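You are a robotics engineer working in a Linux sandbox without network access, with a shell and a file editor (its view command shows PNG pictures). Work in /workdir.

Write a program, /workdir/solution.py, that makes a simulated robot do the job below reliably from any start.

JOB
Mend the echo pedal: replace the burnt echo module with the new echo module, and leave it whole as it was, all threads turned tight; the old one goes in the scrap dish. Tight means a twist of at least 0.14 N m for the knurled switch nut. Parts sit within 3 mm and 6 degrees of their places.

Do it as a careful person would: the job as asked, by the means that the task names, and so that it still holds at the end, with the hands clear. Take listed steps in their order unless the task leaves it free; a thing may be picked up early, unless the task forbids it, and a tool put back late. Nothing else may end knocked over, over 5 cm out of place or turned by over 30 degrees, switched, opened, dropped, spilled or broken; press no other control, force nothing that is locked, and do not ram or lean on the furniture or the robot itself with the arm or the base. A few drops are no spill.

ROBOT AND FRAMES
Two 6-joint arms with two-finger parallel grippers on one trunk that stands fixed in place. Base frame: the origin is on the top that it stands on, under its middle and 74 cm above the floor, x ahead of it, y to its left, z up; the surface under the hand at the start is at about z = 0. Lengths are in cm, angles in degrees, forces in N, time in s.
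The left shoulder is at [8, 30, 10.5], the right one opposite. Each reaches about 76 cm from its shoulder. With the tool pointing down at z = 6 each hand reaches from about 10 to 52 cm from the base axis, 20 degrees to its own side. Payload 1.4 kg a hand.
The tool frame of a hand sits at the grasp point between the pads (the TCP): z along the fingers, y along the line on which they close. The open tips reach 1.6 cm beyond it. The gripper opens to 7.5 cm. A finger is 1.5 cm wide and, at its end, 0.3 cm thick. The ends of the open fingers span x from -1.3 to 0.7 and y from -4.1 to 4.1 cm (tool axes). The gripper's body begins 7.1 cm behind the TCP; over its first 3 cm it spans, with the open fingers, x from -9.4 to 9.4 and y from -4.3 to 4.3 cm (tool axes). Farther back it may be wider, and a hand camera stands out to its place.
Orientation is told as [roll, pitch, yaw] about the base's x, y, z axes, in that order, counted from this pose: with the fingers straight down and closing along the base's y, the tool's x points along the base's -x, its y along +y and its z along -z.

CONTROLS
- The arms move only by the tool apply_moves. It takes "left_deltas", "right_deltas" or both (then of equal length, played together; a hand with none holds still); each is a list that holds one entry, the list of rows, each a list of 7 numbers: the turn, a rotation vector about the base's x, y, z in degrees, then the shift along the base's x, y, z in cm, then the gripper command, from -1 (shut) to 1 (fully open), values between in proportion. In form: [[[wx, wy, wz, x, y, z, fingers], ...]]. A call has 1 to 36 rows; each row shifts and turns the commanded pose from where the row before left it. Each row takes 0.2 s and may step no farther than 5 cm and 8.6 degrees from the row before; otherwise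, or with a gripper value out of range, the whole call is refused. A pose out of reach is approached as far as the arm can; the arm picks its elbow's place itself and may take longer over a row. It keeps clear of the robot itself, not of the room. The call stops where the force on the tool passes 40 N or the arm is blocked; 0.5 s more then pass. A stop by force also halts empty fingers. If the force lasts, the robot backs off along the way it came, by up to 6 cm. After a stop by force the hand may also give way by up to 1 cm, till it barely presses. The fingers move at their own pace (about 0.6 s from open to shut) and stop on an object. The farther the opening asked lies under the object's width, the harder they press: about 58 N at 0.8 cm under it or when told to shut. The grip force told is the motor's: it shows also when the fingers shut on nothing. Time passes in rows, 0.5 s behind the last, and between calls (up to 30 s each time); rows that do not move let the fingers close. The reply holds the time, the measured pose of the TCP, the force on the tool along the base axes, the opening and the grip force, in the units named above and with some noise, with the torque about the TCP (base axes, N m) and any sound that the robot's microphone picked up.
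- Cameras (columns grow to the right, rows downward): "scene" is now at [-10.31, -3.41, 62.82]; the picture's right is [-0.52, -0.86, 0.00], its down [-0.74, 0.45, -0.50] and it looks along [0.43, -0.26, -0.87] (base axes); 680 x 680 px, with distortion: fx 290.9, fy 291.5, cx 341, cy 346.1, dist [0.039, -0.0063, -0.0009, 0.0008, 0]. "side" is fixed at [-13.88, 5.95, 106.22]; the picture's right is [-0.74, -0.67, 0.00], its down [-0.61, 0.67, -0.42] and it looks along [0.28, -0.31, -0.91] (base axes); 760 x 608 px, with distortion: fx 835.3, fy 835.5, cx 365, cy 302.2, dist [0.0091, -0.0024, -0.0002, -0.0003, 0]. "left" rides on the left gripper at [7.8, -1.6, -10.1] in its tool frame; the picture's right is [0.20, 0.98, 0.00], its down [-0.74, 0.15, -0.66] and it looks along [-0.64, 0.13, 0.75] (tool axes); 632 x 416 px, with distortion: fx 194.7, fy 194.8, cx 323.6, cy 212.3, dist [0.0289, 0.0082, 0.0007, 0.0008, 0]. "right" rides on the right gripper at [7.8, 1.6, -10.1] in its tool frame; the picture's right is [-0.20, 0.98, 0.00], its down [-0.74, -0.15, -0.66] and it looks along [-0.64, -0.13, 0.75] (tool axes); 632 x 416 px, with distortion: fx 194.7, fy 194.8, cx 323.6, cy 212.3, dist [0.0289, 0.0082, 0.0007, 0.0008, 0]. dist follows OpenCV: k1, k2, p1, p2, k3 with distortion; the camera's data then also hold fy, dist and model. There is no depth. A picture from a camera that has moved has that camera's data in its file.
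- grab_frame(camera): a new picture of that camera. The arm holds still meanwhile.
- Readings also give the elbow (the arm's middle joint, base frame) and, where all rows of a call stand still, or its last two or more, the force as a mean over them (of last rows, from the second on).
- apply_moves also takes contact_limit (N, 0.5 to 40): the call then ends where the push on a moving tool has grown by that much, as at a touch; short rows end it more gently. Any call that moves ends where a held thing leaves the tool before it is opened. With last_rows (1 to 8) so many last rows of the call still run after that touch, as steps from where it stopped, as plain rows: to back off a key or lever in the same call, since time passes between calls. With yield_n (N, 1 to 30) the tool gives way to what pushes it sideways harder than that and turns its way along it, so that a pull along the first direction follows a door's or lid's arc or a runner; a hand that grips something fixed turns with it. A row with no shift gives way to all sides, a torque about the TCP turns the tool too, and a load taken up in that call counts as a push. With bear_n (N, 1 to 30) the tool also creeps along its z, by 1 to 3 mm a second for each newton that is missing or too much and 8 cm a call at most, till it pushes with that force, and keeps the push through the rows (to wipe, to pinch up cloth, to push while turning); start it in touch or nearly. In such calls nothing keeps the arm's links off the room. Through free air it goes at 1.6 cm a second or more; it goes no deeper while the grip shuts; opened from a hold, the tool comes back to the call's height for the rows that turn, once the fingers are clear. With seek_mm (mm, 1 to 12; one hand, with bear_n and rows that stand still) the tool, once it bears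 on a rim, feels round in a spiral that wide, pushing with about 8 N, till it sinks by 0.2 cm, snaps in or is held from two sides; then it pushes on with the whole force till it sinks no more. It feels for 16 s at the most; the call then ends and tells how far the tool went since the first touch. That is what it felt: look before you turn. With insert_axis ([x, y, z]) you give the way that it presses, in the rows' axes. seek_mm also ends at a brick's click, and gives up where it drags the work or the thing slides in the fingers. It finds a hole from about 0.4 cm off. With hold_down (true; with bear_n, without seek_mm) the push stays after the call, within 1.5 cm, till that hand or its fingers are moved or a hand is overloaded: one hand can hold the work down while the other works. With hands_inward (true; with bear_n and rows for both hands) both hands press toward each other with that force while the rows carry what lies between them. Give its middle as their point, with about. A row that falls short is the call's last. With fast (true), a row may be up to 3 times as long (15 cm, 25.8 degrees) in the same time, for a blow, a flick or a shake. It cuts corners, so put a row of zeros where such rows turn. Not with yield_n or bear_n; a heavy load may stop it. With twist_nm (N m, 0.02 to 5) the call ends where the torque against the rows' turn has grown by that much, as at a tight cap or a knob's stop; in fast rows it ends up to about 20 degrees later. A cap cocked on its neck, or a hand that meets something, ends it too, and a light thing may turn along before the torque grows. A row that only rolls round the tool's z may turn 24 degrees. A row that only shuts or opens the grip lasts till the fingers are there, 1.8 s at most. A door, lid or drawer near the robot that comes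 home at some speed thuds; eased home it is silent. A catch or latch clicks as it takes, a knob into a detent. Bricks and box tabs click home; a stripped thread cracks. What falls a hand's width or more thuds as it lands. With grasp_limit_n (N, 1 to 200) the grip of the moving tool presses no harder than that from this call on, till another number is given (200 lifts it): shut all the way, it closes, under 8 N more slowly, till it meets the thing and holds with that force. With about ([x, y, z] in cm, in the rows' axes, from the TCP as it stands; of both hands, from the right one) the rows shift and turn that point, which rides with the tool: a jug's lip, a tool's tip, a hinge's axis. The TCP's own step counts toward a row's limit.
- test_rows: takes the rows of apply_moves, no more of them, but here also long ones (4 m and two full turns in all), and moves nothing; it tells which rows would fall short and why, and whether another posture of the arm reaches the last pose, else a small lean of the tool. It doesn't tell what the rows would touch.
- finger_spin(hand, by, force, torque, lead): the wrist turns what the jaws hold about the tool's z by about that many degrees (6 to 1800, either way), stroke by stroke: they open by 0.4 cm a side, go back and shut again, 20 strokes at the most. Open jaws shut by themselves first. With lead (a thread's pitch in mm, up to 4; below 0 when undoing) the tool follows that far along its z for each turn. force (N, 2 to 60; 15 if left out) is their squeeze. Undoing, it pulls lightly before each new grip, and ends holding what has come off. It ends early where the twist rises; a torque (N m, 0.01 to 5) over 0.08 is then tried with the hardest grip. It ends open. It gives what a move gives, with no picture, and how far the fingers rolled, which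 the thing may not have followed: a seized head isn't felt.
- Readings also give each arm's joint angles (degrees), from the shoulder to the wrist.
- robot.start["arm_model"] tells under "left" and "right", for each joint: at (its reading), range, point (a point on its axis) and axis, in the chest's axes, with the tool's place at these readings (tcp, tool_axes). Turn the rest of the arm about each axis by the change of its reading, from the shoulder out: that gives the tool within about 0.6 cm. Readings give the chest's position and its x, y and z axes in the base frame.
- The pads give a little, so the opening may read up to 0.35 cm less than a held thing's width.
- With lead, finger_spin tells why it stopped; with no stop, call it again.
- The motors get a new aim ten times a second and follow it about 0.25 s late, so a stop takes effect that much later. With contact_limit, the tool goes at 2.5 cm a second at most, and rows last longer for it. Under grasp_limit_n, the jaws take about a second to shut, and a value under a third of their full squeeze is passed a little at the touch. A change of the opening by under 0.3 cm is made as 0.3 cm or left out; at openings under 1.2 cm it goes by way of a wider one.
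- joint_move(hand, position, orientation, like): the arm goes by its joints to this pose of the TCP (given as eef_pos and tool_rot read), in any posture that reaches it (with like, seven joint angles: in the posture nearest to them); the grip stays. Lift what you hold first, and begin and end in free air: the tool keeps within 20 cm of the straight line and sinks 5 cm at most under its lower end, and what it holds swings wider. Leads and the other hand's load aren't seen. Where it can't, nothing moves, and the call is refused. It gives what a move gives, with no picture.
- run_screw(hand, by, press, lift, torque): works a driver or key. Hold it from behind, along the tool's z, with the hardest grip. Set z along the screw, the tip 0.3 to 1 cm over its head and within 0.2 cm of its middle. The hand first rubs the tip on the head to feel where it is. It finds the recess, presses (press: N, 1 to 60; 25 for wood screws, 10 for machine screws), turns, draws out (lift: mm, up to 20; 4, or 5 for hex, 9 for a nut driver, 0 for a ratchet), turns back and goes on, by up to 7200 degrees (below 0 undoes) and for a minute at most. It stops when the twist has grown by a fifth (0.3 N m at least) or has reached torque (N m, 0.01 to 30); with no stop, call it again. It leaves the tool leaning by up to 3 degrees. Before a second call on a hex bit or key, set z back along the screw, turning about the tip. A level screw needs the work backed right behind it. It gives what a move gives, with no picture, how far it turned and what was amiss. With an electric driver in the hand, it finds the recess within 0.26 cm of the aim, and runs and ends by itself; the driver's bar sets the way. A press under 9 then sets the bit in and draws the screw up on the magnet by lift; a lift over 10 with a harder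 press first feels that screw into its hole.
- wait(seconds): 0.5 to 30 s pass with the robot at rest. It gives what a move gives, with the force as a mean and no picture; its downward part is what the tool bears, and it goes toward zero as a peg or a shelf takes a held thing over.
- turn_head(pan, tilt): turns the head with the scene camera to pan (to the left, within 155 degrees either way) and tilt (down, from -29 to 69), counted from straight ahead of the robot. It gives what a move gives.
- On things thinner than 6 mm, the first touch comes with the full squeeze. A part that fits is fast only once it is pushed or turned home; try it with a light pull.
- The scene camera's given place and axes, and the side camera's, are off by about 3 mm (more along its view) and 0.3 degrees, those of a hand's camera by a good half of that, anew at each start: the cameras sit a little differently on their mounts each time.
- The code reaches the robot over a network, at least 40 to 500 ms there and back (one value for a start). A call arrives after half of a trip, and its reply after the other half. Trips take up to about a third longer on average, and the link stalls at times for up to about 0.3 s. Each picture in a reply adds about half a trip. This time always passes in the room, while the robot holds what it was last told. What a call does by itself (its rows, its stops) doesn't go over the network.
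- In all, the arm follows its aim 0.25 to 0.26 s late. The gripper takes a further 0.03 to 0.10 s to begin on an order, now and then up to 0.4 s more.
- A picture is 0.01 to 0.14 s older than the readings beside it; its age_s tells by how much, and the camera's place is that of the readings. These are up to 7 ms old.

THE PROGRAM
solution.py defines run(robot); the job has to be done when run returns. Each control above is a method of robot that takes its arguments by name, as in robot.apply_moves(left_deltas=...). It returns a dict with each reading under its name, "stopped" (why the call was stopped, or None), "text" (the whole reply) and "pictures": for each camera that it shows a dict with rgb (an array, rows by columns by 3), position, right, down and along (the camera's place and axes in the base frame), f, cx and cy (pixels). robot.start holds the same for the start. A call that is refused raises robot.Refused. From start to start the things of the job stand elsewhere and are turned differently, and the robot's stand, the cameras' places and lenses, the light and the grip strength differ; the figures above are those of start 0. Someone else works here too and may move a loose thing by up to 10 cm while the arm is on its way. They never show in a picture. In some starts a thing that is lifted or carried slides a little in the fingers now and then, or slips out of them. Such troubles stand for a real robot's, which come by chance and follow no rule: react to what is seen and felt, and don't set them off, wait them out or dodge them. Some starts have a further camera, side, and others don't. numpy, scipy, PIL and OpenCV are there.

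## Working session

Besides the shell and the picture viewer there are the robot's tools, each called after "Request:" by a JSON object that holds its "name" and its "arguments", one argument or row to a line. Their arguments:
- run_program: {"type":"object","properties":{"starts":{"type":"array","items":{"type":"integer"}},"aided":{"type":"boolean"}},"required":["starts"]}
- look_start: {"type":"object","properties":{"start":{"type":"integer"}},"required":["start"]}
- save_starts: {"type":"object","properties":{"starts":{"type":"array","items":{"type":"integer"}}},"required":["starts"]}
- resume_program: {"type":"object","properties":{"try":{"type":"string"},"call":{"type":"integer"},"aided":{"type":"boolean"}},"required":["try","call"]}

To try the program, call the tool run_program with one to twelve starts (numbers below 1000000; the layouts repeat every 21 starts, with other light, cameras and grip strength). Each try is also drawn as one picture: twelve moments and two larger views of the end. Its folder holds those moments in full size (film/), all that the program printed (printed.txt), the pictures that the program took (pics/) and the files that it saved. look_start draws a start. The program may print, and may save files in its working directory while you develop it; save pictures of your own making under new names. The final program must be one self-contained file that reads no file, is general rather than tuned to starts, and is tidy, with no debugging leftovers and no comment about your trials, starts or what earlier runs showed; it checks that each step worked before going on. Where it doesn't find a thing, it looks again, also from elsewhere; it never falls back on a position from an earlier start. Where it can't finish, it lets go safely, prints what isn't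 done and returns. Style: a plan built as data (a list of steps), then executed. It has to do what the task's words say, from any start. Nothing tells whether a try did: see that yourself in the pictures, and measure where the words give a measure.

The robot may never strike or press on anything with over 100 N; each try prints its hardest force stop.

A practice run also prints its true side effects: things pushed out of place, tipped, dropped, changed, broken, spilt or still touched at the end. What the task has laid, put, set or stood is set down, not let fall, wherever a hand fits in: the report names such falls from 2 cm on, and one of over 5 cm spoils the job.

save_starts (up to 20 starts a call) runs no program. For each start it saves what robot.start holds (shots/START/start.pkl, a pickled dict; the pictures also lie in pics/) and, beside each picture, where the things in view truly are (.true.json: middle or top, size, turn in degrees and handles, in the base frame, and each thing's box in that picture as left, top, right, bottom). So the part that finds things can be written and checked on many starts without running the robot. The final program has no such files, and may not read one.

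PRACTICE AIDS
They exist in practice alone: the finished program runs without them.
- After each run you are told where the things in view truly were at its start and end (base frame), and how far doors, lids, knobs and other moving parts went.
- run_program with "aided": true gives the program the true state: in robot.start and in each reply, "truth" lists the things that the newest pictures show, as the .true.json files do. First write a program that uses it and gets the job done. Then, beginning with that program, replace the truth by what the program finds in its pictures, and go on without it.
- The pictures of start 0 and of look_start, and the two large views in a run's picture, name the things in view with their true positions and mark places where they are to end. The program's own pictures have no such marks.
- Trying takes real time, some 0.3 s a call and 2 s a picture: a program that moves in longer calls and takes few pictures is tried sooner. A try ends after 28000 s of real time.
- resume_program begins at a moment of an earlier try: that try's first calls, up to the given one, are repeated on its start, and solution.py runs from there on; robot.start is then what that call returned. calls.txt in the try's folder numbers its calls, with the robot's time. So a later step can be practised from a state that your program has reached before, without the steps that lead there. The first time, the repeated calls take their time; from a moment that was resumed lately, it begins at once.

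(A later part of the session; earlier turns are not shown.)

Request:
{"name": "run_program", "arguments": {
  "starts": [191,192,194,197,198,200,201,203,205,189,190,199]
}}

```text
start 191: the program ran to its end; ended at 1417 s after 967 calls; force stops 0; side effects: none; picture: runs/056_start191/film.png
truly, at the start (base frame, cm): echo pedal base middle [19.8, 11.9, 2.7], turned -31.0 degrees; echo pedal cover middle [19.8, 11.9, 2.2], turned -31.0 degrees; new echo module middle [18.6, 34.6, 1.3], turned -90.0 degrees; knurled switch nut middle [25.2, 8.7, 4.1], turned -31.0 degrees; pedal knob middle [14.4, 15.1, 4.6], turned -31.0 degrees; pedal knob middle [17.2, 13.4, 4.6], turned -31.0 degrees; pedal knob middle [19.9, 11.8, 4.6], turned -31.0 degrees; scrap dish top [14.9, -11.0, 0.4], turned -68.0 degrees; blue tour t-shirt middle [34.1, -43.7, 4.6], its own corners (two of the hem, then the upper outer ends) [[38.4, -33.8, 0.2], [36.5, -37.0, 0.2], [30.2, -34.0, 3.1], [31.5, -34.1, 0.4]], the middle of its top edge [32.0, -49.5, 7.9], 12% lying open; spares dish middle [19.0, 34.6, 0.7], turned -90.0 degrees; echo pedal leaflet middle [41.2, 4.0, 13.3], turned -95.0 degrees; patch plug middle [24.8, 56.6, 1.1], turned -90.0 degrees; masking tape roll middle [68.0, -28.0, 1.0], turned -90.0 degrees; patch lead middle [34.7, 58.7, 0.7]; scrap dish middle [14.9, -11.0, 0.7], turned -68.0 degrees; patch plug middle [24.8, 60.6, 1.1], turned -90.0 degrees
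truly, at the end (base frame, cm): echo pedal base middle [20.0, 12.1, 2.7], turned -30.0 degrees; echo pedal cover middle [20.1, 12.0, 2.1], turned -29.0 degrees; new echo module middle [22.7, 10.5, 2.1], turned -29.0 degrees; knurled switch nut middle [25.5, 9.0, 4.1], turned -107.0 degrees; pedal knob middle [14.6, 15.1, 4.6], turned -29.0 degrees; pedal knob middle [17.4, 13.5, 4.6], turned -27.0 degrees; pedal knob middle [20.2, 12.0, 4.6], turned -30.0 degrees; burnt echo module middle [14.8, -11.4, 1.3], turned -36.0 degrees; scrap dish top [14.9, -11.0, 0.4], turned -68.0 degrees; blue tour t-shirt middle [34.1, -43.7, 4.6], its own corners (two of the hem, then the upper outer ends) [[38.4, -33.8, 0.2], [36.5, -37.0, 0.2], [30.2, -34.0, 3.1], [31.5, -34.1, 0.4]], the middle of its top edge [32.0, -49.5, 7.9], 12% lying open; spares dish middle [19.0, 34.6, 0.7], turned -89.0 degrees; patch lead middle [34.7, 58.7, 0.7]; patch lead tray middle [31.2, 65.8, 0.5], turned -90.0 degrees; power plug middle [46.7, 56.6, 0.9], turned -90.0 degrees; power plug middle [46.7, 60.6, 0.9], turned -90.0 degrees; power plug middle [46.7, 63.8, 0.9], turned -90.0 degrees
fit: the left hand was stopped in row 7 (left hand): the held thing left the tool; the commanded pose is now the measured one
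The pedal is mended and the burnt module is in the scrap dish.

start 192: the program ran to its end; ended at 1594 s after 945 calls; force stops 0; side effects: none; picture: runs/056_start192/film.png
truly, at the start (base frame, cm): echo pedal base middle [23.1, -16.6, 2.7], turned -70.0 degrees; echo pedal cover middle [23.1, -16.6, 2.2], turned -70.0 degrees; new echo module middle [18.5, 0.1, 1.3], turned -96.0 degrees; knurled switch nut middle [25.2, -22.6, 4.1], turned -70.0 degrees; pedal knob middle [21.0, -10.8, 4.6], turned -70.0 degrees; pedal knob middle [22.1, -13.8, 4.6], turned -70.0 degrees; pedal knob middle [23.2, -16.8, 4.6], turned -70.0 degrees; patch lead middle [34.7, 30.9, 0.7]; power plug middle [46.7, 28.8, 0.9], turned -90.0 degrees; echo pedal leaflet middle [43.5, -28.9, 13.3], turned -80.0 degrees; power plug middle [46.7, 32.8, 0.9], turned -90.0 degrees; power plug middle [46.7, 25.6, 0.9], turned -90.0 degrees; patch lead middle [34.7, 23.7, 0.7]; power plug middle [46.7, 36.0, 0.9], turned -90.0 degrees; patch lead tray middle [31.2, 30.8, 0.5], turned -90.0 degrees; patch lead middle [34.7, 38.1, 0.7]
truly, at the end (base frame, cm): echo pedal base middle [23.5, -16.9, 2.7], turned -69.0 degrees; echo pedal cover middle [23.6, -16.8, 2.1], turned -69.0 degrees; new echo module middle [24.7, -19.8, 2.1], turned -69.0 degrees; knurled switch nut middle [25.8, -22.7, 4.1], turned -42.0 degrees; pedal knob middle [8.1, -17.3, 0.8], turned -76.0 degrees; pedal knob middle [12.1, -10.2, 0.8], turned -63.0 degrees; pedal knob middle [18.7, -28.1, 0.8], turned -60.0 degrees; burnt echo module middle [14.3, -45.9, 1.3], turned 30.0 degrees; scrap dish top [14.4, -45.7, 0.4], turned -74.0 degrees; scrap dish middle [14.4, -45.7, 0.7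], turned -74.0 degrees; patch plug middle [24.8, 40.0, 1.1], turned -90.0 degrees; patch plug middle [24.8, 36.0, 1.1], turned -90.0 degrees; patch plug middle [24.8, 32.8, 1.1], turned -90.0 degrees; patch lead middle [34.7, 38.1, 0.7]; patch plug middle [24.8, 28.8, 1.1], turned -90.0 degrees; patch lead tray middle [31.2, 30.8, 0.5], turned -90.0 degrees
plug_in: the knob 1 is not where it was
plug_in: no hand can take the knob 1
plug_in: no hand can take the knob 1
plug_in: no hand can take the knob 1
plug_in: the right hand did not get to its goal
plug_in: no hand can take the knob 1
plug_in: no hand can take the knob 1
plug_in: no hand can take the knob 1
plug_in: no hand can take the knob 1
plug_in: no hand can take the knob 1
Not done: put knob 1 on; put knob 2 on; put knob 3 on; take the hands clear

start 194: the program ran to its end; ended at 1520 s after 963 calls; force stops 0; side effects: none; picture: runs/056_start194/film.png
truly, at the start (base frame, cm): echo pedal base middle [23.9, -15.9, 2.7], turned -112.0 degrees; echo pedal cover middle [23.9, -15.9, 2.2], turned -112.0 degrees; new echo module middle [18.5, 0.7, 1.3], turned -97.0 degrees; knurled switch nut middle [21.5, -21.7, 4.1], turned -112.0 degrees; pedal knob middle [26.3, -10.2, 4.6], turned -112.0 degrees; pedal knob middle [25.0, -13.1, 4.6], turned -112.0 degrees; pedal knob middle [23.8, -16.1, 4.6], turned -112.0 degrees; scrap dish top [16.4, -45.5, 0.4], turned -83.0 degrees; patch lead middle [34.7, 30.9, 0.7]; power plug middle [46.7, 28.8, 0.9], turned -90.0 degrees; power plug middle [46.7, 32.8, 0.9], turned -90.0 degrees; patch lead middle [34.7, 23.7, 0.7]; power plug middle [46.7, 25.6, 0.9], turned -90.0 degrees; patch lead tray middle [31.2, 30.8, 0.5],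 turned -90.0 degrees; echo pedal leaflet middle [43.8, -23.8, 13.3], turned -94.0 degrees; power plug middle [46.7, 36.0, 0.9], turned -90.0 degrees
truly, at the end (base frame, cm): echo pedal base middle [23.3, -16.2, 2.7], turned -113.0 degrees; echo pedal cover middle [23.4, -16.3, 2.1], turned -113.0 degrees; new echo module middle [22.1, -19.0, 2.1], turned -113.0 degrees; knurled switch nut middle [20.8, -22.0, 4.1], turned -173.0 degrees; pedal knob middle [25.8, -10.5, 4.6], turned -116.0 degrees; pedal knob middle [24.5, -13.4, 4.6], turned -116.0 degrees; pedal knob middle [23.2, -16.4, 4.6], turned -112.0 degrees; burnt echo module middle [16.6, -46.1, 1.3], turned 114.0 degrees; scrap dish top [16.4, -45.5, 0.4], turned -83.0 degrees; scrap dish middle [16.4, -45.5, 0.7], turned -83.0 degrees; patch plug middle [24.8, 40.0, 1.1], turned -90.0 degrees; patch plug middle [24.8, 36.0, 1.1], turned -90.0 degrees; patch plug middle [24.8, 32.8, 1.1], turned -90.0 degrees; patch plug middle [24.8, 28.8, 1.1], turned -90.0 degrees; patch lead middle [34.7, 38.1, 0.7]; patch lead tray middle [31.2, 30.8, 0.5], turned -90.0 degrees
plug_in: the knob 3 does not go onto its seat
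plug_in: the knob 3 does not go onto its seat
The pedal is mended and the burnt module is in the scrap dish.

start 197: the program ran to its end; ended at 1622 s after 985 calls; force stops 0; side effects: none; picture: runs/056_start197/film.png
truly, at the start (base frame, cm): echo pedal base middle [24.3, -7.7, 2.7], turned -77.0 degrees; echo pedal cover middle [24.3, -7.6, 2.2], turned -77.0 degrees; new echo module middle [14.2, 10.8, 1.3], turned -95.0 degrees; knurled switch nut middle [25.8, -13.8, 4.1], turned -77.0 degrees; pedal knob middle [22.9, -1.6, 4.6], turned -77.0 degrees; pedal knob middle [23.6, -4.7, 4.6], turned -77.0 degrees; pedal knob middle [24.4, -7.8, 4.6], turned -77.0 degrees; scrap dish top [22.5, -40.2, 0.4], turned -106.0 degrees; patch lead middle [34.7, 33.7, 0.7]; power plug middle [46.7, 31.6, 0.9], turned -90.0 degrees; power plug middle [46.7, 35.6, 0.9], turned -90.0 degrees; power plug middle [46.7, 38.8, 0.9], turned -90.0 degrees; patch lead middle [34.7, 40.9, 0.7]; patch plug middle [24.8, 31.6, 1.1], turned -90.0 degrees; patch lead tray middle [31.2, 40.8, 0.5], turned -90.0 degrees; power plug middle [46.7, 42.8, 0.9], turned -90.0 degrees
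truly, at the end (base frame, cm): echo pedal base middle [24.1, -7.7, 2.7], turned -78.0 degrees; echo pedal cover middle [24.1, -7.6, 2.1], turned -78.0 degrees; new echo module middle [24.7, -10.7, 2.1], turned -77.0 degrees; knurled switch nut middle [25.4, -13.9, 4.1], turned -125.0 degrees; pedal knob middle [22.8, -1.6, 4.6], turned -79.0 degrees; pedal knob middle [23.5, -4.8, 4.6], turned -78.0 degrees; pedal knob middle [24.1, -7.9, 4.6], turned -79.0 degrees; burnt echo module middle [22.3, -39.9, 1.3], turned 77.0 degrees; scrap dish top [22.5, -40.2, 0.4], turned -106.0 degrees; patch plug middle [24.8, 46.0, 1.1], turned -90.0 degrees; patch plug middle [24.8, 42.8, 1.1], turned -90.0 degrees; patch plug middle [24.8, 50.0, 1.1], turned -90.0 degrees; patch plug middle [24.8, 38.8, 1.1], turned -90.0 degrees; scrap dish middle [22.5, -40.2, 0.7], turned -106.0 degrees; patch plug middle [24.8, 35.6, 1.1], turned -90.0 degrees; patch lead tray middle [31.2, 40.8, 0.5], turned -90.0 degrees
plug_in: the knob 1 is not where it was
check_pointer: the knob 3 is turned by -4 degrees
The pedal is mended and the burnt module is in the scrap dish.

start 198: the program ran to its end; ended at 1637 s after 925 calls; force stops 1, the hardest at 40 N; side effects: none; picture: runs/056_start198/film.png
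truly, at the start (base frame, cm): echo pedal base middle [16.4, 13.5, 2.7], turned -88.0 degrees; echo pedal cover middle [16.4, 13.5, 2.2], turned -88.0 degrees; new echo module middle [20.8, 35.0, 1.3], turned -82.0 degrees; knurled switch nut middle [16.6, 7.2, 4.1], turned -88.0 degrees; pedal knob middle [16.2, 19.7, 4.6], turned -88.0 degrees; pedal knob middle [16.3, 16.5, 4.6], turned -88.0 degrees; pedal knob middle [16.4, 13.3, 4.6], turned -88.0 degrees; scrap dish top [20.9, -13.1, 0.4], turned -93.0 degrees; echo pedal leaflet middle [43.0, 23.1, 13.3], turned -97.0 degrees; spares dish middle [21.2, 35.1, 0.7], turned -82.0 degrees; blue tour t-shirt middle [34.1, -43.7, 4.6], its own corners (two of the hem, then the upper outer ends) [[38.4, -33.8, 0.2], [36.5, -37.0, 0.2], [30.2, -34.0, 3.1], [31.5, -34.1, 0.4]], the middle of its top edge [32.0, -49.5, 7.9], 12% lying open; scrap dish middle [20.9, -13.1, 0.7], turned -93.0 degrees; patch plug middle [24.8, 56.6, 1.1], turned -90.0 degrees; masking tape roll middle [68.0, -28.0, 1.0], turned -90.0 degrees; patch lead middle [34.7, 58.7, 0.7]; patch plug middle [24.8, 60.6, 1.1], turned -90.0 degrees
truly, at the end (base frame, cm): echo pedal base middle [16.6, 13.2, 2.7], turned -89.0 degrees; echo pedal cover middle [16.6, 13.2, 2.1], turned -89.0 degrees; new echo module middle [16.6, 10.1, 2.1], turned -89.0 degrees; knurled switch nut middle [16.6, 6.9, 4.1], turned -111.0 degrees; pedal knob middle [16.5, 19.4, 4.6], turned -89.0 degrees; pedal knob middle [16.5, 16.2, 4.6], turned -90.0 degrees; pedal knob middle [16.6, 13.0, 4.6], turned -90.0 degrees; burnt echo module middle [21.2, -13.0, 1.3], turned 163.0 degrees; scrap dish top [20.9, -13.1, 0.4], turned -93.0 degrees; spares dish middle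 [21.2, 35.1, 0.7], turned -82.0 degrees; blue tour t-shirt middle [34.1, -43.7, 4.6], its own corners (two of the hem, then the upper outer ends) [[38.4, -33.8, 0.2], [36.5, -37.0, 0.2], [30.2, -34.0, 3.1], [31.5, -34.1, 0.4]], the middle of its top edge [32.0, -49.5, 7.9], 12% lying open; patch lead middle [34.7, 58.7, 0.7]; patch plug middle [24.8, 67.8, 1.1], turned -90.0 degrees; patch lead tray middle [31.2, 65.8, 0.5], turned -90.0 degrees; patch lead middle [34.7, 65.9, 0.7]; patch plug middle [24.8, 71.0, 1.1], turned -90.0 degrees
pull_off: the right hand was stopped in row 8 (left hand): the force on the tool passed its limit at 40 N (the readings are from after the stop); the commanded pose is now the measured one
The pedal is mended and the burnt module is in the scrap dish.

start 200: the program ran to its end; ended at 1642 s after 1034 calls; force stops 0; side effects: none; picture: runs/056_start200/film.png
truly, at the start (base frame, cm): echo pedal base middle [17.2, 10.7, 2.7], turned -65.0 degrees; echo pedal cover middle [17.2, 10.7, 2.2], turned -65.0 degrees; new echo module middle [21.2, 40.5, 1.3], turned -95.0 degrees; knurled switch nut middle [19.9, 5.0, 4.1], turned -65.0 degrees; pedal knob middle [14.5, 16.3, 4.6], turned -65.0 degrees; pedal knob middle [15.9, 13.4, 4.6], turned -65.0 degrees; pedal knob middle [17.3, 10.5, 4.6], turned -65.0 degrees; scrap dish top [14.0, -5.5, 0.4], turned -99.0 degrees; echo pedal leaflet middle [43.2, 26.9, 13.3], turned -85.0 degrees; blue tour t-shirt middle [34.1, -38.7, 4.6], its own corners (two of the hem, then the upper outer ends) [[38.4, -28.8, 0.2], [36.5, -32.0, 0.2], [30.2, -29.0, 3.1], [31.5, -29.1, 0.4]], the middle of its top edge [32.0, -44.5, 7.9], 12% lying open; spares dish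 middle [21.6, 40.5, 0.7], turned -95.0 degrees; masking tape roll middle [68.0, -23.0, 1.0], turned -90.0 degrees; patch plug middle [24.8, 61.6, 1.1], turned -90.0 degrees; copper wire spool middle [69.5, -44.0, 2.5], turned -70.0 degrees; patch lead middle [34.7, 63.7, 0.7]; scrap dish middle [14.0, -5.5, 0.7], turned -99.0 degrees
truly, at the end (base frame, cm): echo pedal base middle [14.0, 9.4, 2.7], turned -62.0 degrees; echo pedal cover middle [14.0, 9.5, 2.1], turned -62.0 degrees; knurled switch nut middle [17.0, 3.9, 4.1], turned -144.0 degrees; pedal knob middle [11.1, 14.9, 4.6], turned -62.0 degrees; pedal knob middle [14.1, 9.3, 4.6], turned -62.0 degrees; pedal knob middle [12.6, 12.1, 4.6], turned -58.0 degrees; burnt echo module middle [13.9, -4.8, 1.3], turned -51.0 degrees; scrap dish top [14.0, -5.5, 0.4], turned -99.0 degrees; spares dish middle [21.6, 40.5, 0.7], turned -95.0 degrees; blue tour t-shirt middle [34.1, -38.8, 4.5], its own corners (two of the hem, then the upper outer ends) [[38.4, -28.8, 0.2], [36.5, -32.0, 0.2], [30.2, -29.0, 3.0], [31.5, -29.1, 0.4]], the middle of its top edge [31.8, -45.3, 7.1], 13% lying open; patch plug middle [24.8, 61.6, 1.1], turned -90.0 degrees; patch plug middle [24.8, 65.6, 1.1], turned -90.0 degrees; patch lead middle [34.7, 63.7, 0.7]; patch plug middle [24.8, 68.8, 1.1], turned -90.0 degrees; echo pedal leaflet middle [43.2, 26.9, 13.3], turned -85.0 degrees; patch plug middle [24.8, 72.8, 1.1], turned -90.0 degrees
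pull_off: the pedal has been moved
plug_in: the left hand did not get to its goal
fit: the cover is not where it was
plug_in: the knob 2 is not where it was
plug_in: the knob 3 is not where it was
plug_in: the knob 3 is not where it was
plug_in: the right hand did not get to its goal
The pedal is mended and the burnt module is in the scrap dish.

start 201: the program ran to its end; ended at 1598 s after 992 calls; force stops 0; side effects: none; picture: runs/056_start201/film.png
truly, at the start (base frame, cm): echo pedal base middle [20.5, -10.8, 2.7], turned -134.0 degrees; echo pedal cover middle [20.5, -10.8, 2.2], turned -134.0 degrees; new echo module middle [14.9, 17.4, 1.3], turned -86.0 degrees; knurled switch nut middle [16.1, -15.3, 4.1], turned -134.0 degrees; pedal knob middle [24.8, -6.4, 4.6], turned -134.0 degrees; pedal knob middle [22.6, -8.7, 4.6], turned -134.0 degrees; pedal knob middle [20.4, -11.0, 4.6], turned -134.0 degrees; scrap dish top [22.1, -31.2, 0.4], turned -105.0 degrees; scrap dish middle [22.1, -31.2, 0.7], turned -105.0 degrees; power plug middle [46.7, 41.6, 0.9], turned -90.0 degrees; patch lead middle [34.7, 43.7, 0.7]; power plug middle [46.7, 45.6, 0.9], turned -90.0 degrees; patch plug middle [24.8, 41.6, 1.1], turned -90.0 degrees; power plug middle [46.7, 48.8, 0.9], turned -90.0 degrees; patch plug middle [24.8, 45.6, 1.1], turned -90.0 degrees; patch lead middle [34.7, 50.9, 0.7]
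truly, at the end (base frame, cm): echo pedal base middle [20.3, -11.1, 2.7], turned -132.0 degrees; echo pedal cover middle [20.3, -11.0, 2.2], turned -133.0 degrees; new echo module middle [18.2, -13.4, 2.1], turned -132.0 degrees; knurled switch nut middle [16.0, -15.7, 4.1], turned 84.0 degrees; pedal knob middle [24.4, -6.5, 4.6], turned -135.0 degrees; pedal knob middle [22.3, -8.8, 4.6], turned -134.0 degrees; pedal knob middle [20.1, -11.2, 4.6], turned -137.0 degrees; burnt echo module middle [22.1, -31.1, 1.3], turned 107.0 degrees; scrap dish top [22.1, -31.2, 0.4], turned -105.0 degrees; patch plug middle [24.8, 45.6, 1.1], turned -90.0 degrees; patch plug middle [24.8, 41.6, 1.1], turned -90.0 degrees; patch plug middle [24.8, 48.8, 1.1], turned -90.0 degrees; patch plug middle [24.8, 52.8, 1.1], turned -90.0 degrees; patch plug middle [24.8, 56.0, 1.1], turned -90.0 degrees; patch lead tray middle [31.2, 50.8, 0.5], turned -90.0 degrees; scrap dish middle [22.1, -31.2, 0.7], turned -105.0 degrees
check_pointer: the knob 3 is turned by -5 degrees
The pedal is mended and the burnt module is in the scrap dish.

start 203: the program ran to its end; ended at 1469 s after 887 calls; force stops 0; side effects: none; picture: runs/056_start203/film.png
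truly, at the start (base frame, cm): echo pedal base middle [21.3, -21.4, 2.7], turned -77.0 degrees; echo pedal cover middle [21.3, -21.4, 2.2], turned -77.0 degrees; new echo module middle [15.5, 0.6, 1.3], turned -106.0 degrees; knurled switch nut middle [22.7, -27.5, 4.1], turned -77.0 degrees; pedal knob middle [19.9, -15.3, 4.6], turned -77.0 degrees; pedal knob middle [20.6, -18.5, 4.6], turned -77.0 degrees; pedal knob middle [21.4, -21.6, 4.6], turned -77.0 degrees; scrap dish top [13.8, -46.8, 0.4], turned -100.0 degrees; patch lead middle [34.7, 30.9, 0.7]; power plug middle [46.7, 28.8, 0.9], turned -90.0 degrees; power plug middle [46.7, 32.8, 0.9], turned -90.0 degrees; power plug middle [46.7, 25.6, 0.9], turned -90.0 degrees; patch lead middle [34.7, 23.7, 0.7]; power plug middle [46.7, 36.0, 0.9], turned -90.0 degrees; patch lead tray middle [31.2, 30.8, 0.5], turned -90.0 degrees; patch lead middle [34.7, 38.1, 0.7]
truly, at the end (base frame, cm): echo pedal base middle [21.4, -21.6, 2.7], turned -79.0 degrees; echo pedal cover middle [21.4, -21.5, 2.1], turned -79.0 degrees; new echo module middle [22.0, -24.6, 2.1], turned -79.0 degrees; knurled switch nut middle [22.6, -27.8, 4.1], turned -115.0 degrees; pedal knob middle [20.2, -15.5, 4.6], turned -79.0 degrees; pedal knob middle [20.8, -18.6, 4.6], turned -80.0 degrees; pedal knob middle [21.4, -21.8, 4.6], turned -77.0 degrees; burnt echo module middle [13.6, -47.3, 1.3], turned 26.0 degrees; scrap dish top [13.8, -46.8, 0.4], turned -100.0 degrees; patch plug middle [24.8, 40.0, 1.1], turned -90.0 degrees; scrap dish middle [13.8, -46.8, 0.7], turned -100.0 degrees; patch plug middle [24.8, 36.0, 1.1], turned -90.0 degrees; patch plug middle [24.8, 32.8, 1.1], turned -90.0 degrees; patch plug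 middle [24.8, 28.8, 1.1], turned -90.0 degrees; patch lead middle [34.7, 38.1, 0.7]; patch lead tray middle [31.2, 30.8, 0.5], turned -90.0 degrees
The pedal is mended and the burnt module is in the scrap dish.

start 205: the program ran to its end; ended at 1613 s after 943 calls; force stops 1, the hardest at 40 N; side effects: none; picture: runs/056_start205/film.png
truly, at the start (base frame, cm): echo pedal base middle [21.7, 16.0, 2.7], turned -122.0 degrees; echo pedal cover middle [21.7, 16.0, 2.2], turned -122.0 degrees; new echo module middle [18.2, 40.4, 1.3], turned -113.0 degrees; knurled switch nut middle [18.4, 10.7, 4.1], turned -122.0 degrees; pedal knob middle [25.0, 21.3, 4.6], turned -122.0 degrees; pedal knob middle [23.3, 18.6, 4.6], turned -122.0 degrees; pedal knob middle [21.6, 15.8, 4.6], turned -122.0 degrees; scrap dish top [19.3, -11.1, 0.4], turned -120.0 degrees; blue tour t-shirt middle [34.1, -38.7, 4.6], its own corners (two of the hem, then the upper outer ends) [[38.4, -28.8, 0.2], [36.5, -32.0, 0.2], [30.2, -29.0, 3.1], [31.5, -29.1, 0.4]], the middle of its top edge [32.0, -44.5, 7.9], 12% lying open; echo pedal leaflet middle [43.1, 18.6, 13.3], turned -99.0 degrees; spares dish middle [18.6, 40.2, 0.7], turned -113.0 degrees; scrap dish middle [19.3, -11.1, 0.7], turned -120.0 degrees; masking tape roll middle [68.0, -23.0, 1.0], turned -90.0 degrees; copper wire spool middle [69.5, -44.0, 2.5], turned -70.0 degrees; patch plug middle [24.8, 61.6, 1.1], turned -90.0 degrees; patch lead middle [34.7, 63.7, 0.7]
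truly, at the end (base frame, cm): echo pedal base middle [21.4, 15.7, 2.7], turned -129.0 degrees; echo pedal cover middle [21.5, 15.7, 2.1], turned -129.0 degrees; new echo module middle [19.5, 13.3, 2.1], turned -129.0 degrees; knurled switch nut middle [17.5, 10.8, 4.1], turned -108.0 degrees; pedal knob middle [25.3, 20.6, 4.6], turned -128.0 degrees; pedal knob middle [23.3, 18.1, 4.6], turned -132.0 degrees; pedal knob middle [21.3, 15.6, 4.6], turned -129.0 degrees; burnt echo module middle [19.5, -11.3, 1.3], turned -141.0 degrees; scrap dish top [19.3, -11.1, 0.4], turned -120.0 degrees; spares dish middle [18.6, 40.2, 0.7], turned -113.0 degrees; blue tour t-shirt middle [34.1, -38.8, 4.5], its own corners (two of the hem, then the upper outer ends) [[38.4, -28.8, 0.2], [36.5, -32.0, 0.2], [30.2, -29.0, 3.0], [31.5, -29.1, 0.4]], the middle of its top edge [31.8, -45.3, 7.0], 13% lying open; patch plug middle [24.8, 61.6, 1.1], turned -90.0 degrees; patch plug middle [24.8, 65.6, 1.1], turned -90.0 degrees; patch plug middle [24.8, 68.8, 1.1], turned -90.0 degrees; patch lead middle [34.7, 63.7, 0.7]; patch lead tray middle [31.2, 70.8, 0.5], turned -90.0 degrees
pull_off: the right hand was stopped in row 8 (left hand): the force on the tool passed its limit at 40 N (the readings are from after the stop); the commanded pose is now the measured one
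The pedal is mended and the burnt module is in the scrap dish.

start 189: the program ran to its end; ended at 1518 s after 895 calls; force stops 0; side effects: none; picture: runs/056_start189/film.png
truly, at the start (base frame, cm): echo pedal base middle [23.1, -24.9, 2.7], turned -75.0 degrees; echo pedal cover middle [23.1, -24.9, 2.2], turned -75.0 degrees; new echo module middle [13.5, -3.0, 1.3], turned -99.0 degrees; knurled switch nut middle [24.7, -31.0, 4.1], turned -75.0 degrees; pedal knob middle [21.5, -18.9, 4.6], turned -75.0 degrees; pedal knob middle [22.3, -22.0, 4.6], turned -75.0 degrees; pedal knob middle [23.1, -25.1, 4.6], turned -75.0 degrees; scrap dish top [14.4, -46.0, 0.4], turned -113.0 degrees; patch lead middle [34.7, 30.9, 0.7]; power plug middle [46.7, 28.8, 0.9], turned -90.0 degrees; power plug middle [46.7, 32.8, 0.9], turned -90.0 degrees; power plug middle [46.7, 25.6, 0.9], turned -90.0 degrees; patch lead middle [34.7, 23.7, 0.7]; power plug middle [46.7, 36.0, 0.9], turned -90.0 degrees; patch lead tray middle [31.2, 30.8, 0.5], turned -90.0 degrees; patch lead middle [34.7, 38.1, 0.7]
truly, at the end (base frame, cm): echo pedal base middle [22.7, -24.7, 2.7], turned -75.0 degrees; echo pedal cover middle [22.8, -24.6, 2.1], turned -75.0 degrees; new echo module middle [23.5, -27.7, 2.1], turned -74.0 degrees; knurled switch nut middle [24.4, -30.8, 4.1], turned 5.0 degrees; pedal knob middle [21.1, -18.7, 4.6], turned -77.0 degrees; pedal knob middle [21.9, -21.8, 4.6], turned -76.0 degrees; pedal knob middle [22.8, -24.9, 4.6], turned -73.0 degrees; burnt echo module middle [14.3, -45.9, 1.3], turned 23.0 degrees; scrap dish top [14.4, -46.0, 0.4], turned -113.0 degrees; patch plug middle [24.8, 40.0, 1.1], turned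 -90.0 degrees; scrap dish middle [14.4, -46.0, 0.7], turned -113.0 degrees; patch plug middle [24.8, 36.0, 1.1], turned -90.0 degrees; patch plug middle [24.8, 32.8, 1.1], turned -90.0 degrees; patch lead middle [34.7, 38.1, 0.7]; patch plug middle [24.8, 28.8, 1.1], turned -90.0 degrees; patch lead tray middle [31.2, 30.8, 0.5], turned -90.0 degrees
The pedal is mended and the burnt module is in the scrap dish.

start 190: the program ran to its end; ended at 1667 s after 1053 calls; force stops 0; side effects: none; picture: runs/056_start190/film.png
truly, at the start (base frame, cm): echo pedal base middle [13.1, -10.9, 2.7], turned -133.0 degrees; echo pedal cover middle [13.1, -10.9, 2.2], turned -133.0 degrees; new echo module middle [15.5, 9.5, 1.3], turned -96.0 degrees; knurled switch nut middle [8.8, -15.4, 4.1], turned -133.0 degrees; pedal knob middle [17.4, -6.4, 4.6], turned -133.0 degrees; pedal knob middle [15.2, -8.7, 4.6], turned -133.0 degrees; pedal knob middle [13.0, -11.0, 4.6], turned -133.0 degrees; scrap dish top [20.9, -41.7, 0.4], turned -111.0 degrees; patch lead middle [34.7, 33.7, 0.7]; power plug middle [46.7, 31.6, 0.9], turned -90.0 degrees; echo pedal leaflet middle [43.3, -24.4, 13.3], turned -76.0 degrees; power plug middle [46.7, 35.6, 0.9], turned -90.0 degrees; power plug middle [46.7, 38.8, 0.9], turned -90.0 degrees; patch lead middle [34.7, 40.9, 0.7]; patch plug middle [24.8, 31.6, 1.1], turned -90.0 degrees; patch lead tray middle [31.2, 40.8, 0.5], turned -90.0 degrees
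truly, at the end (base frame, cm): echo pedal base middle [13.3, -11.1, 2.7], turned -132.0 degrees; echo pedal cover middle [13.3, -11.0, 2.1], turned -133.0 degrees; new echo module middle [11.2, -13.4, 2.1], turned -133.0 degrees; knurled switch nut middle [9.0, -15.7, 4.1], turned -72.0 degrees; pedal knob middle [17.5, -6.5, 4.6], turned -132.0 degrees; pedal knob middle [15.3, -8.9, 4.6], turned -133.0 degrees; pedal knob middle [13.1, -11.2, 4.6], turned -134.0 degrees; burnt echo module middle [21.0, -41.9, 1.3], turned 95.0 degrees; scrap dish top [20.9, -41.8, 0.4], turned -111.0 degrees; scrap dish middle [20.9, -41.8, 0.7], turned -111.0 degrees; patch plug middle [24.8, 42.8, 1.1], turned -90.0 degrees; patch plug middle [24.8, 46.0, 1.1], turned -90.0 degrees; patch plug middle [24.8, 38.8, 1.1], turned -90.0 degrees; patch plug middle [24.8, 50.0, 1.1], turned -90.0 degrees; patch plug middle [24.8, 35.6, 1.1], turned -90.0 degrees; patch lead tray middle [31.2, 40.8, 0.5], turned -90.0 degrees
pull_off: the right hand did not get to its goal
plug_in: the knob 2 is not where it was
The pedal is mended and the burnt module is in the scrap dish.

start 199: the program ran to its end; ended at 1597 s after 1043 calls; force stops 0; side effects: none; picture: runs/056_start199/film.png
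truly, at the start (base frame, cm): echo pedal base middle [15.5, -16.6, 2.7], turned -88.0 degrees; echo pedal cover middle [15.5, -16.6, 2.2], turned -88.0 degrees; new echo module middle [17.4, 0.7, 1.3], turned -102.0 degrees; knurled switch nut middle [15.7, -22.9, 4.1], turned -88.0 degrees; pedal knob middle [15.2, -10.4, 4.6], turned -88.0 degrees; pedal knob middle [15.3, -13.6, 4.6], turned -88.0 degrees; pedal knob middle [15.5, -16.8, 4.6], turned -88.0 degrees; patch lead middle [34.7, 30.9, 0.7]; power plug middle [46.7, 28.8, 0.9], turned -90.0 degrees; power plug middle [46.7, 32.8, 0.9], turned -90.0 degrees; patch lead middle [34.7, 23.7, 0.7]; power plug middle [46.7, 25.6, 0.9], turned -90.0 degrees; patch lead tray middle [31.2, 30.8, 0.5], turned -90.0 degrees; power plug middle [46.7, 36.0, 0.9], turned -90.0 degrees; patch lead middle [34.7, 38.1, 0.7]; power plug middle [46.7, 21.6, 0.9], turned -90.0 degrees
truly, at the end (base frame, cm): echo pedal base middle [17.4, -15.4, 2.7], turned -85.0 degrees; echo pedal cover middle [17.4, -15.5, 2.2], turned -85.0 degrees; new echo module middle [17.6, -18.5, 2.1], turned -85.0 degrees; knurled switch nut middle [17.9, -21.7, 4.1], turned -30.0 degrees; pedal knob middle [16.8, -9.2, 4.6], turned -85.0 degrees; pedal knob middle [17.1, -12.4, 4.6], turned -86.0 degrees; pedal knob middle [17.4, -15.6, 4.6], turned -87.0 degrees; burnt echo module middle [13.6, -47.1, 1.3], turned 48.0 degrees; scrap dish top [13.6, -46.8, 0.4], turned -104.0 degrees; scrap dish middle [13.6, -46.8, 0.7], turned -104.0 degrees; patch plug middle [24.8, 40.0, 1.1], turned -90.0 degrees; patch plug middle [24.8, 36.0, 1.1], turned -90.0 degrees; patch plug middle [24.8, 32.8, 1.1], turned -90.0 degrees; patch lead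 middle [34.7, 38.1, 0.7]; patch plug middle [24.8, 28.8, 1.1], turned -90.0 degrees; patch lead tray middle [31.2, 30.8, 0.5], turned -90.0 degrees
The pedal is mended and the burnt module is in the scrap dish.
```

```bash
cd /workdir; ls runs/056_start192/pics/*.png | awk -F/ '{print $NF}' | sed 's/.png//' | sort -n | tail -75 | tr '\n' ' '; echo;  ls runs/056_start192/pics/*scene.png | awk -F/ '{print $NF}' | sort -n | head -14 | tr '\n' ' '
```

```text
700_right 707_right 710_right 716_right 718_right 725_right 727_right 734_right 736_right 742_right 744_right 752_right 754_right 761_right 763_right 769_right 771_right 778_right 780_right 786_right 788_right 795_right 797_right 804_right 806_right 813_right 815_right 822_right 824_right 831_right 833_right 842_right 844_right 852_right 854_right 861_right 863_right 869_right 871_right 877_right 879_right 886_right 889_right 895_right 897_right 904_right 906_right 913_right 915_right 932_right 934_right 941_right 944_right 955_right 960_scene 964_right 966_scene 967_right 969_scene 970_right 972_scene 973_right 975_scene 976_right 978_right 984_scene 986_scene 987_right 989_scene 990_right 992_scene 993_right 995_scene 996_right 998_scene 
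000_scene.png 002_scene.png 010_scene.png 011_scene.png 016_scene.png 021_scene.png 034_scene.png 035_scene.png 049_scene.png 050_scene.png 051_scene.png 104_scene.png 157_scene.png 211_scene.png 
```

View /workdir/runs/056_start192/film.png

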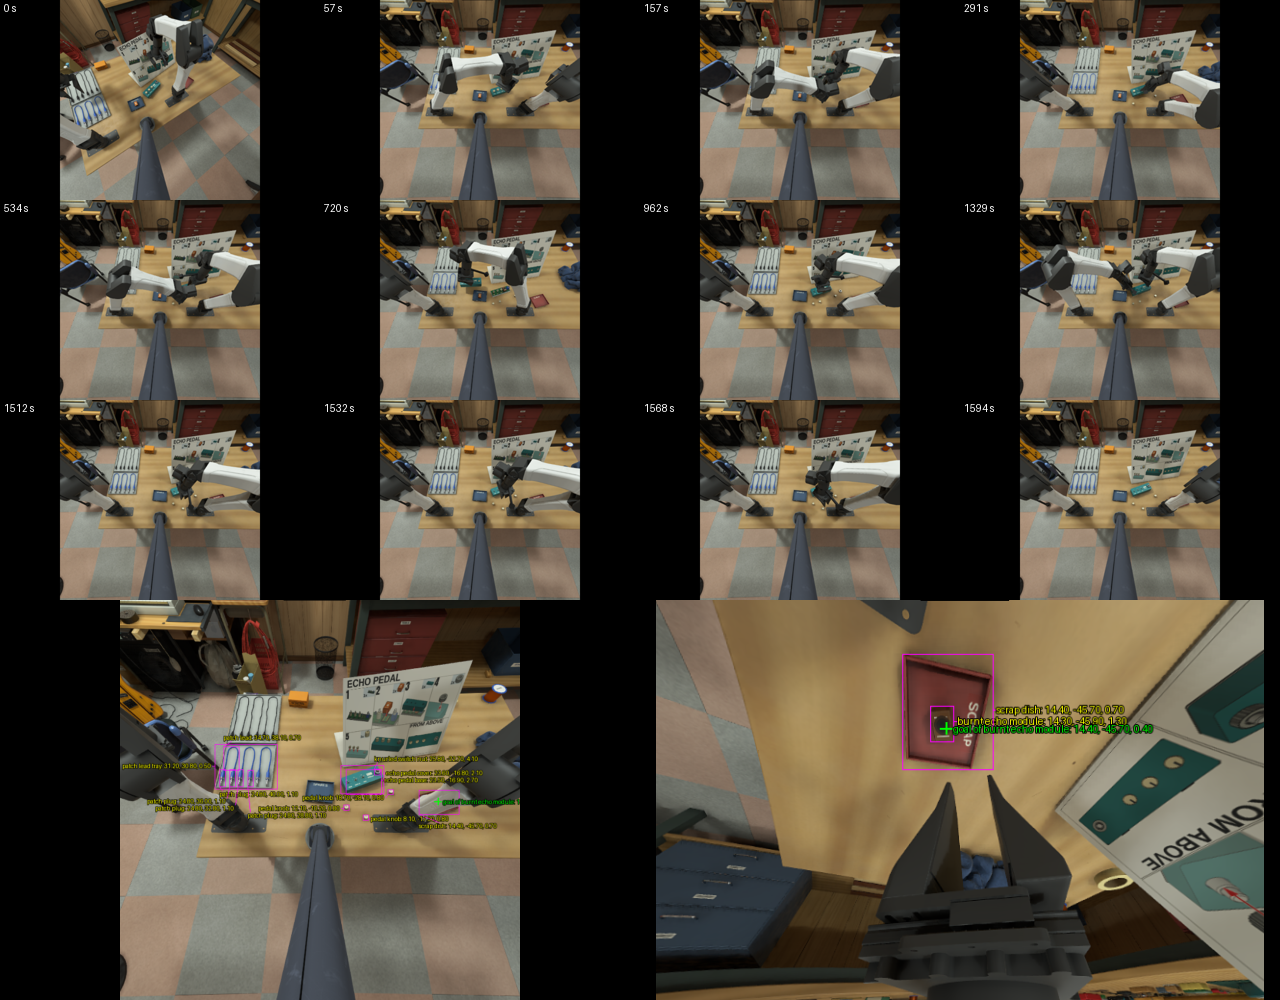

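```bash
cd /workdir && cmp solution.py tmp/solution_055.py && echo same && wc -l solution.py src/* && ls runs/056_start192 runs/056_start200 && tail -n 60 runs/056_start192/printed.txt
```

```text
same
   2175 solution.py
      0 src/__pycache__
    101 src/a_geo.py
    138 src/b_arm.py
    301 src/c_vis.py
    162 src/d_things.py
    233 src/e_rig.py
    329 src/f_bench.py
    293 src/g_plan.py
    578 src/h_job.py
     67 src/i_run.py
   4377 totalwc: src/__pycache__: Is a directory
```

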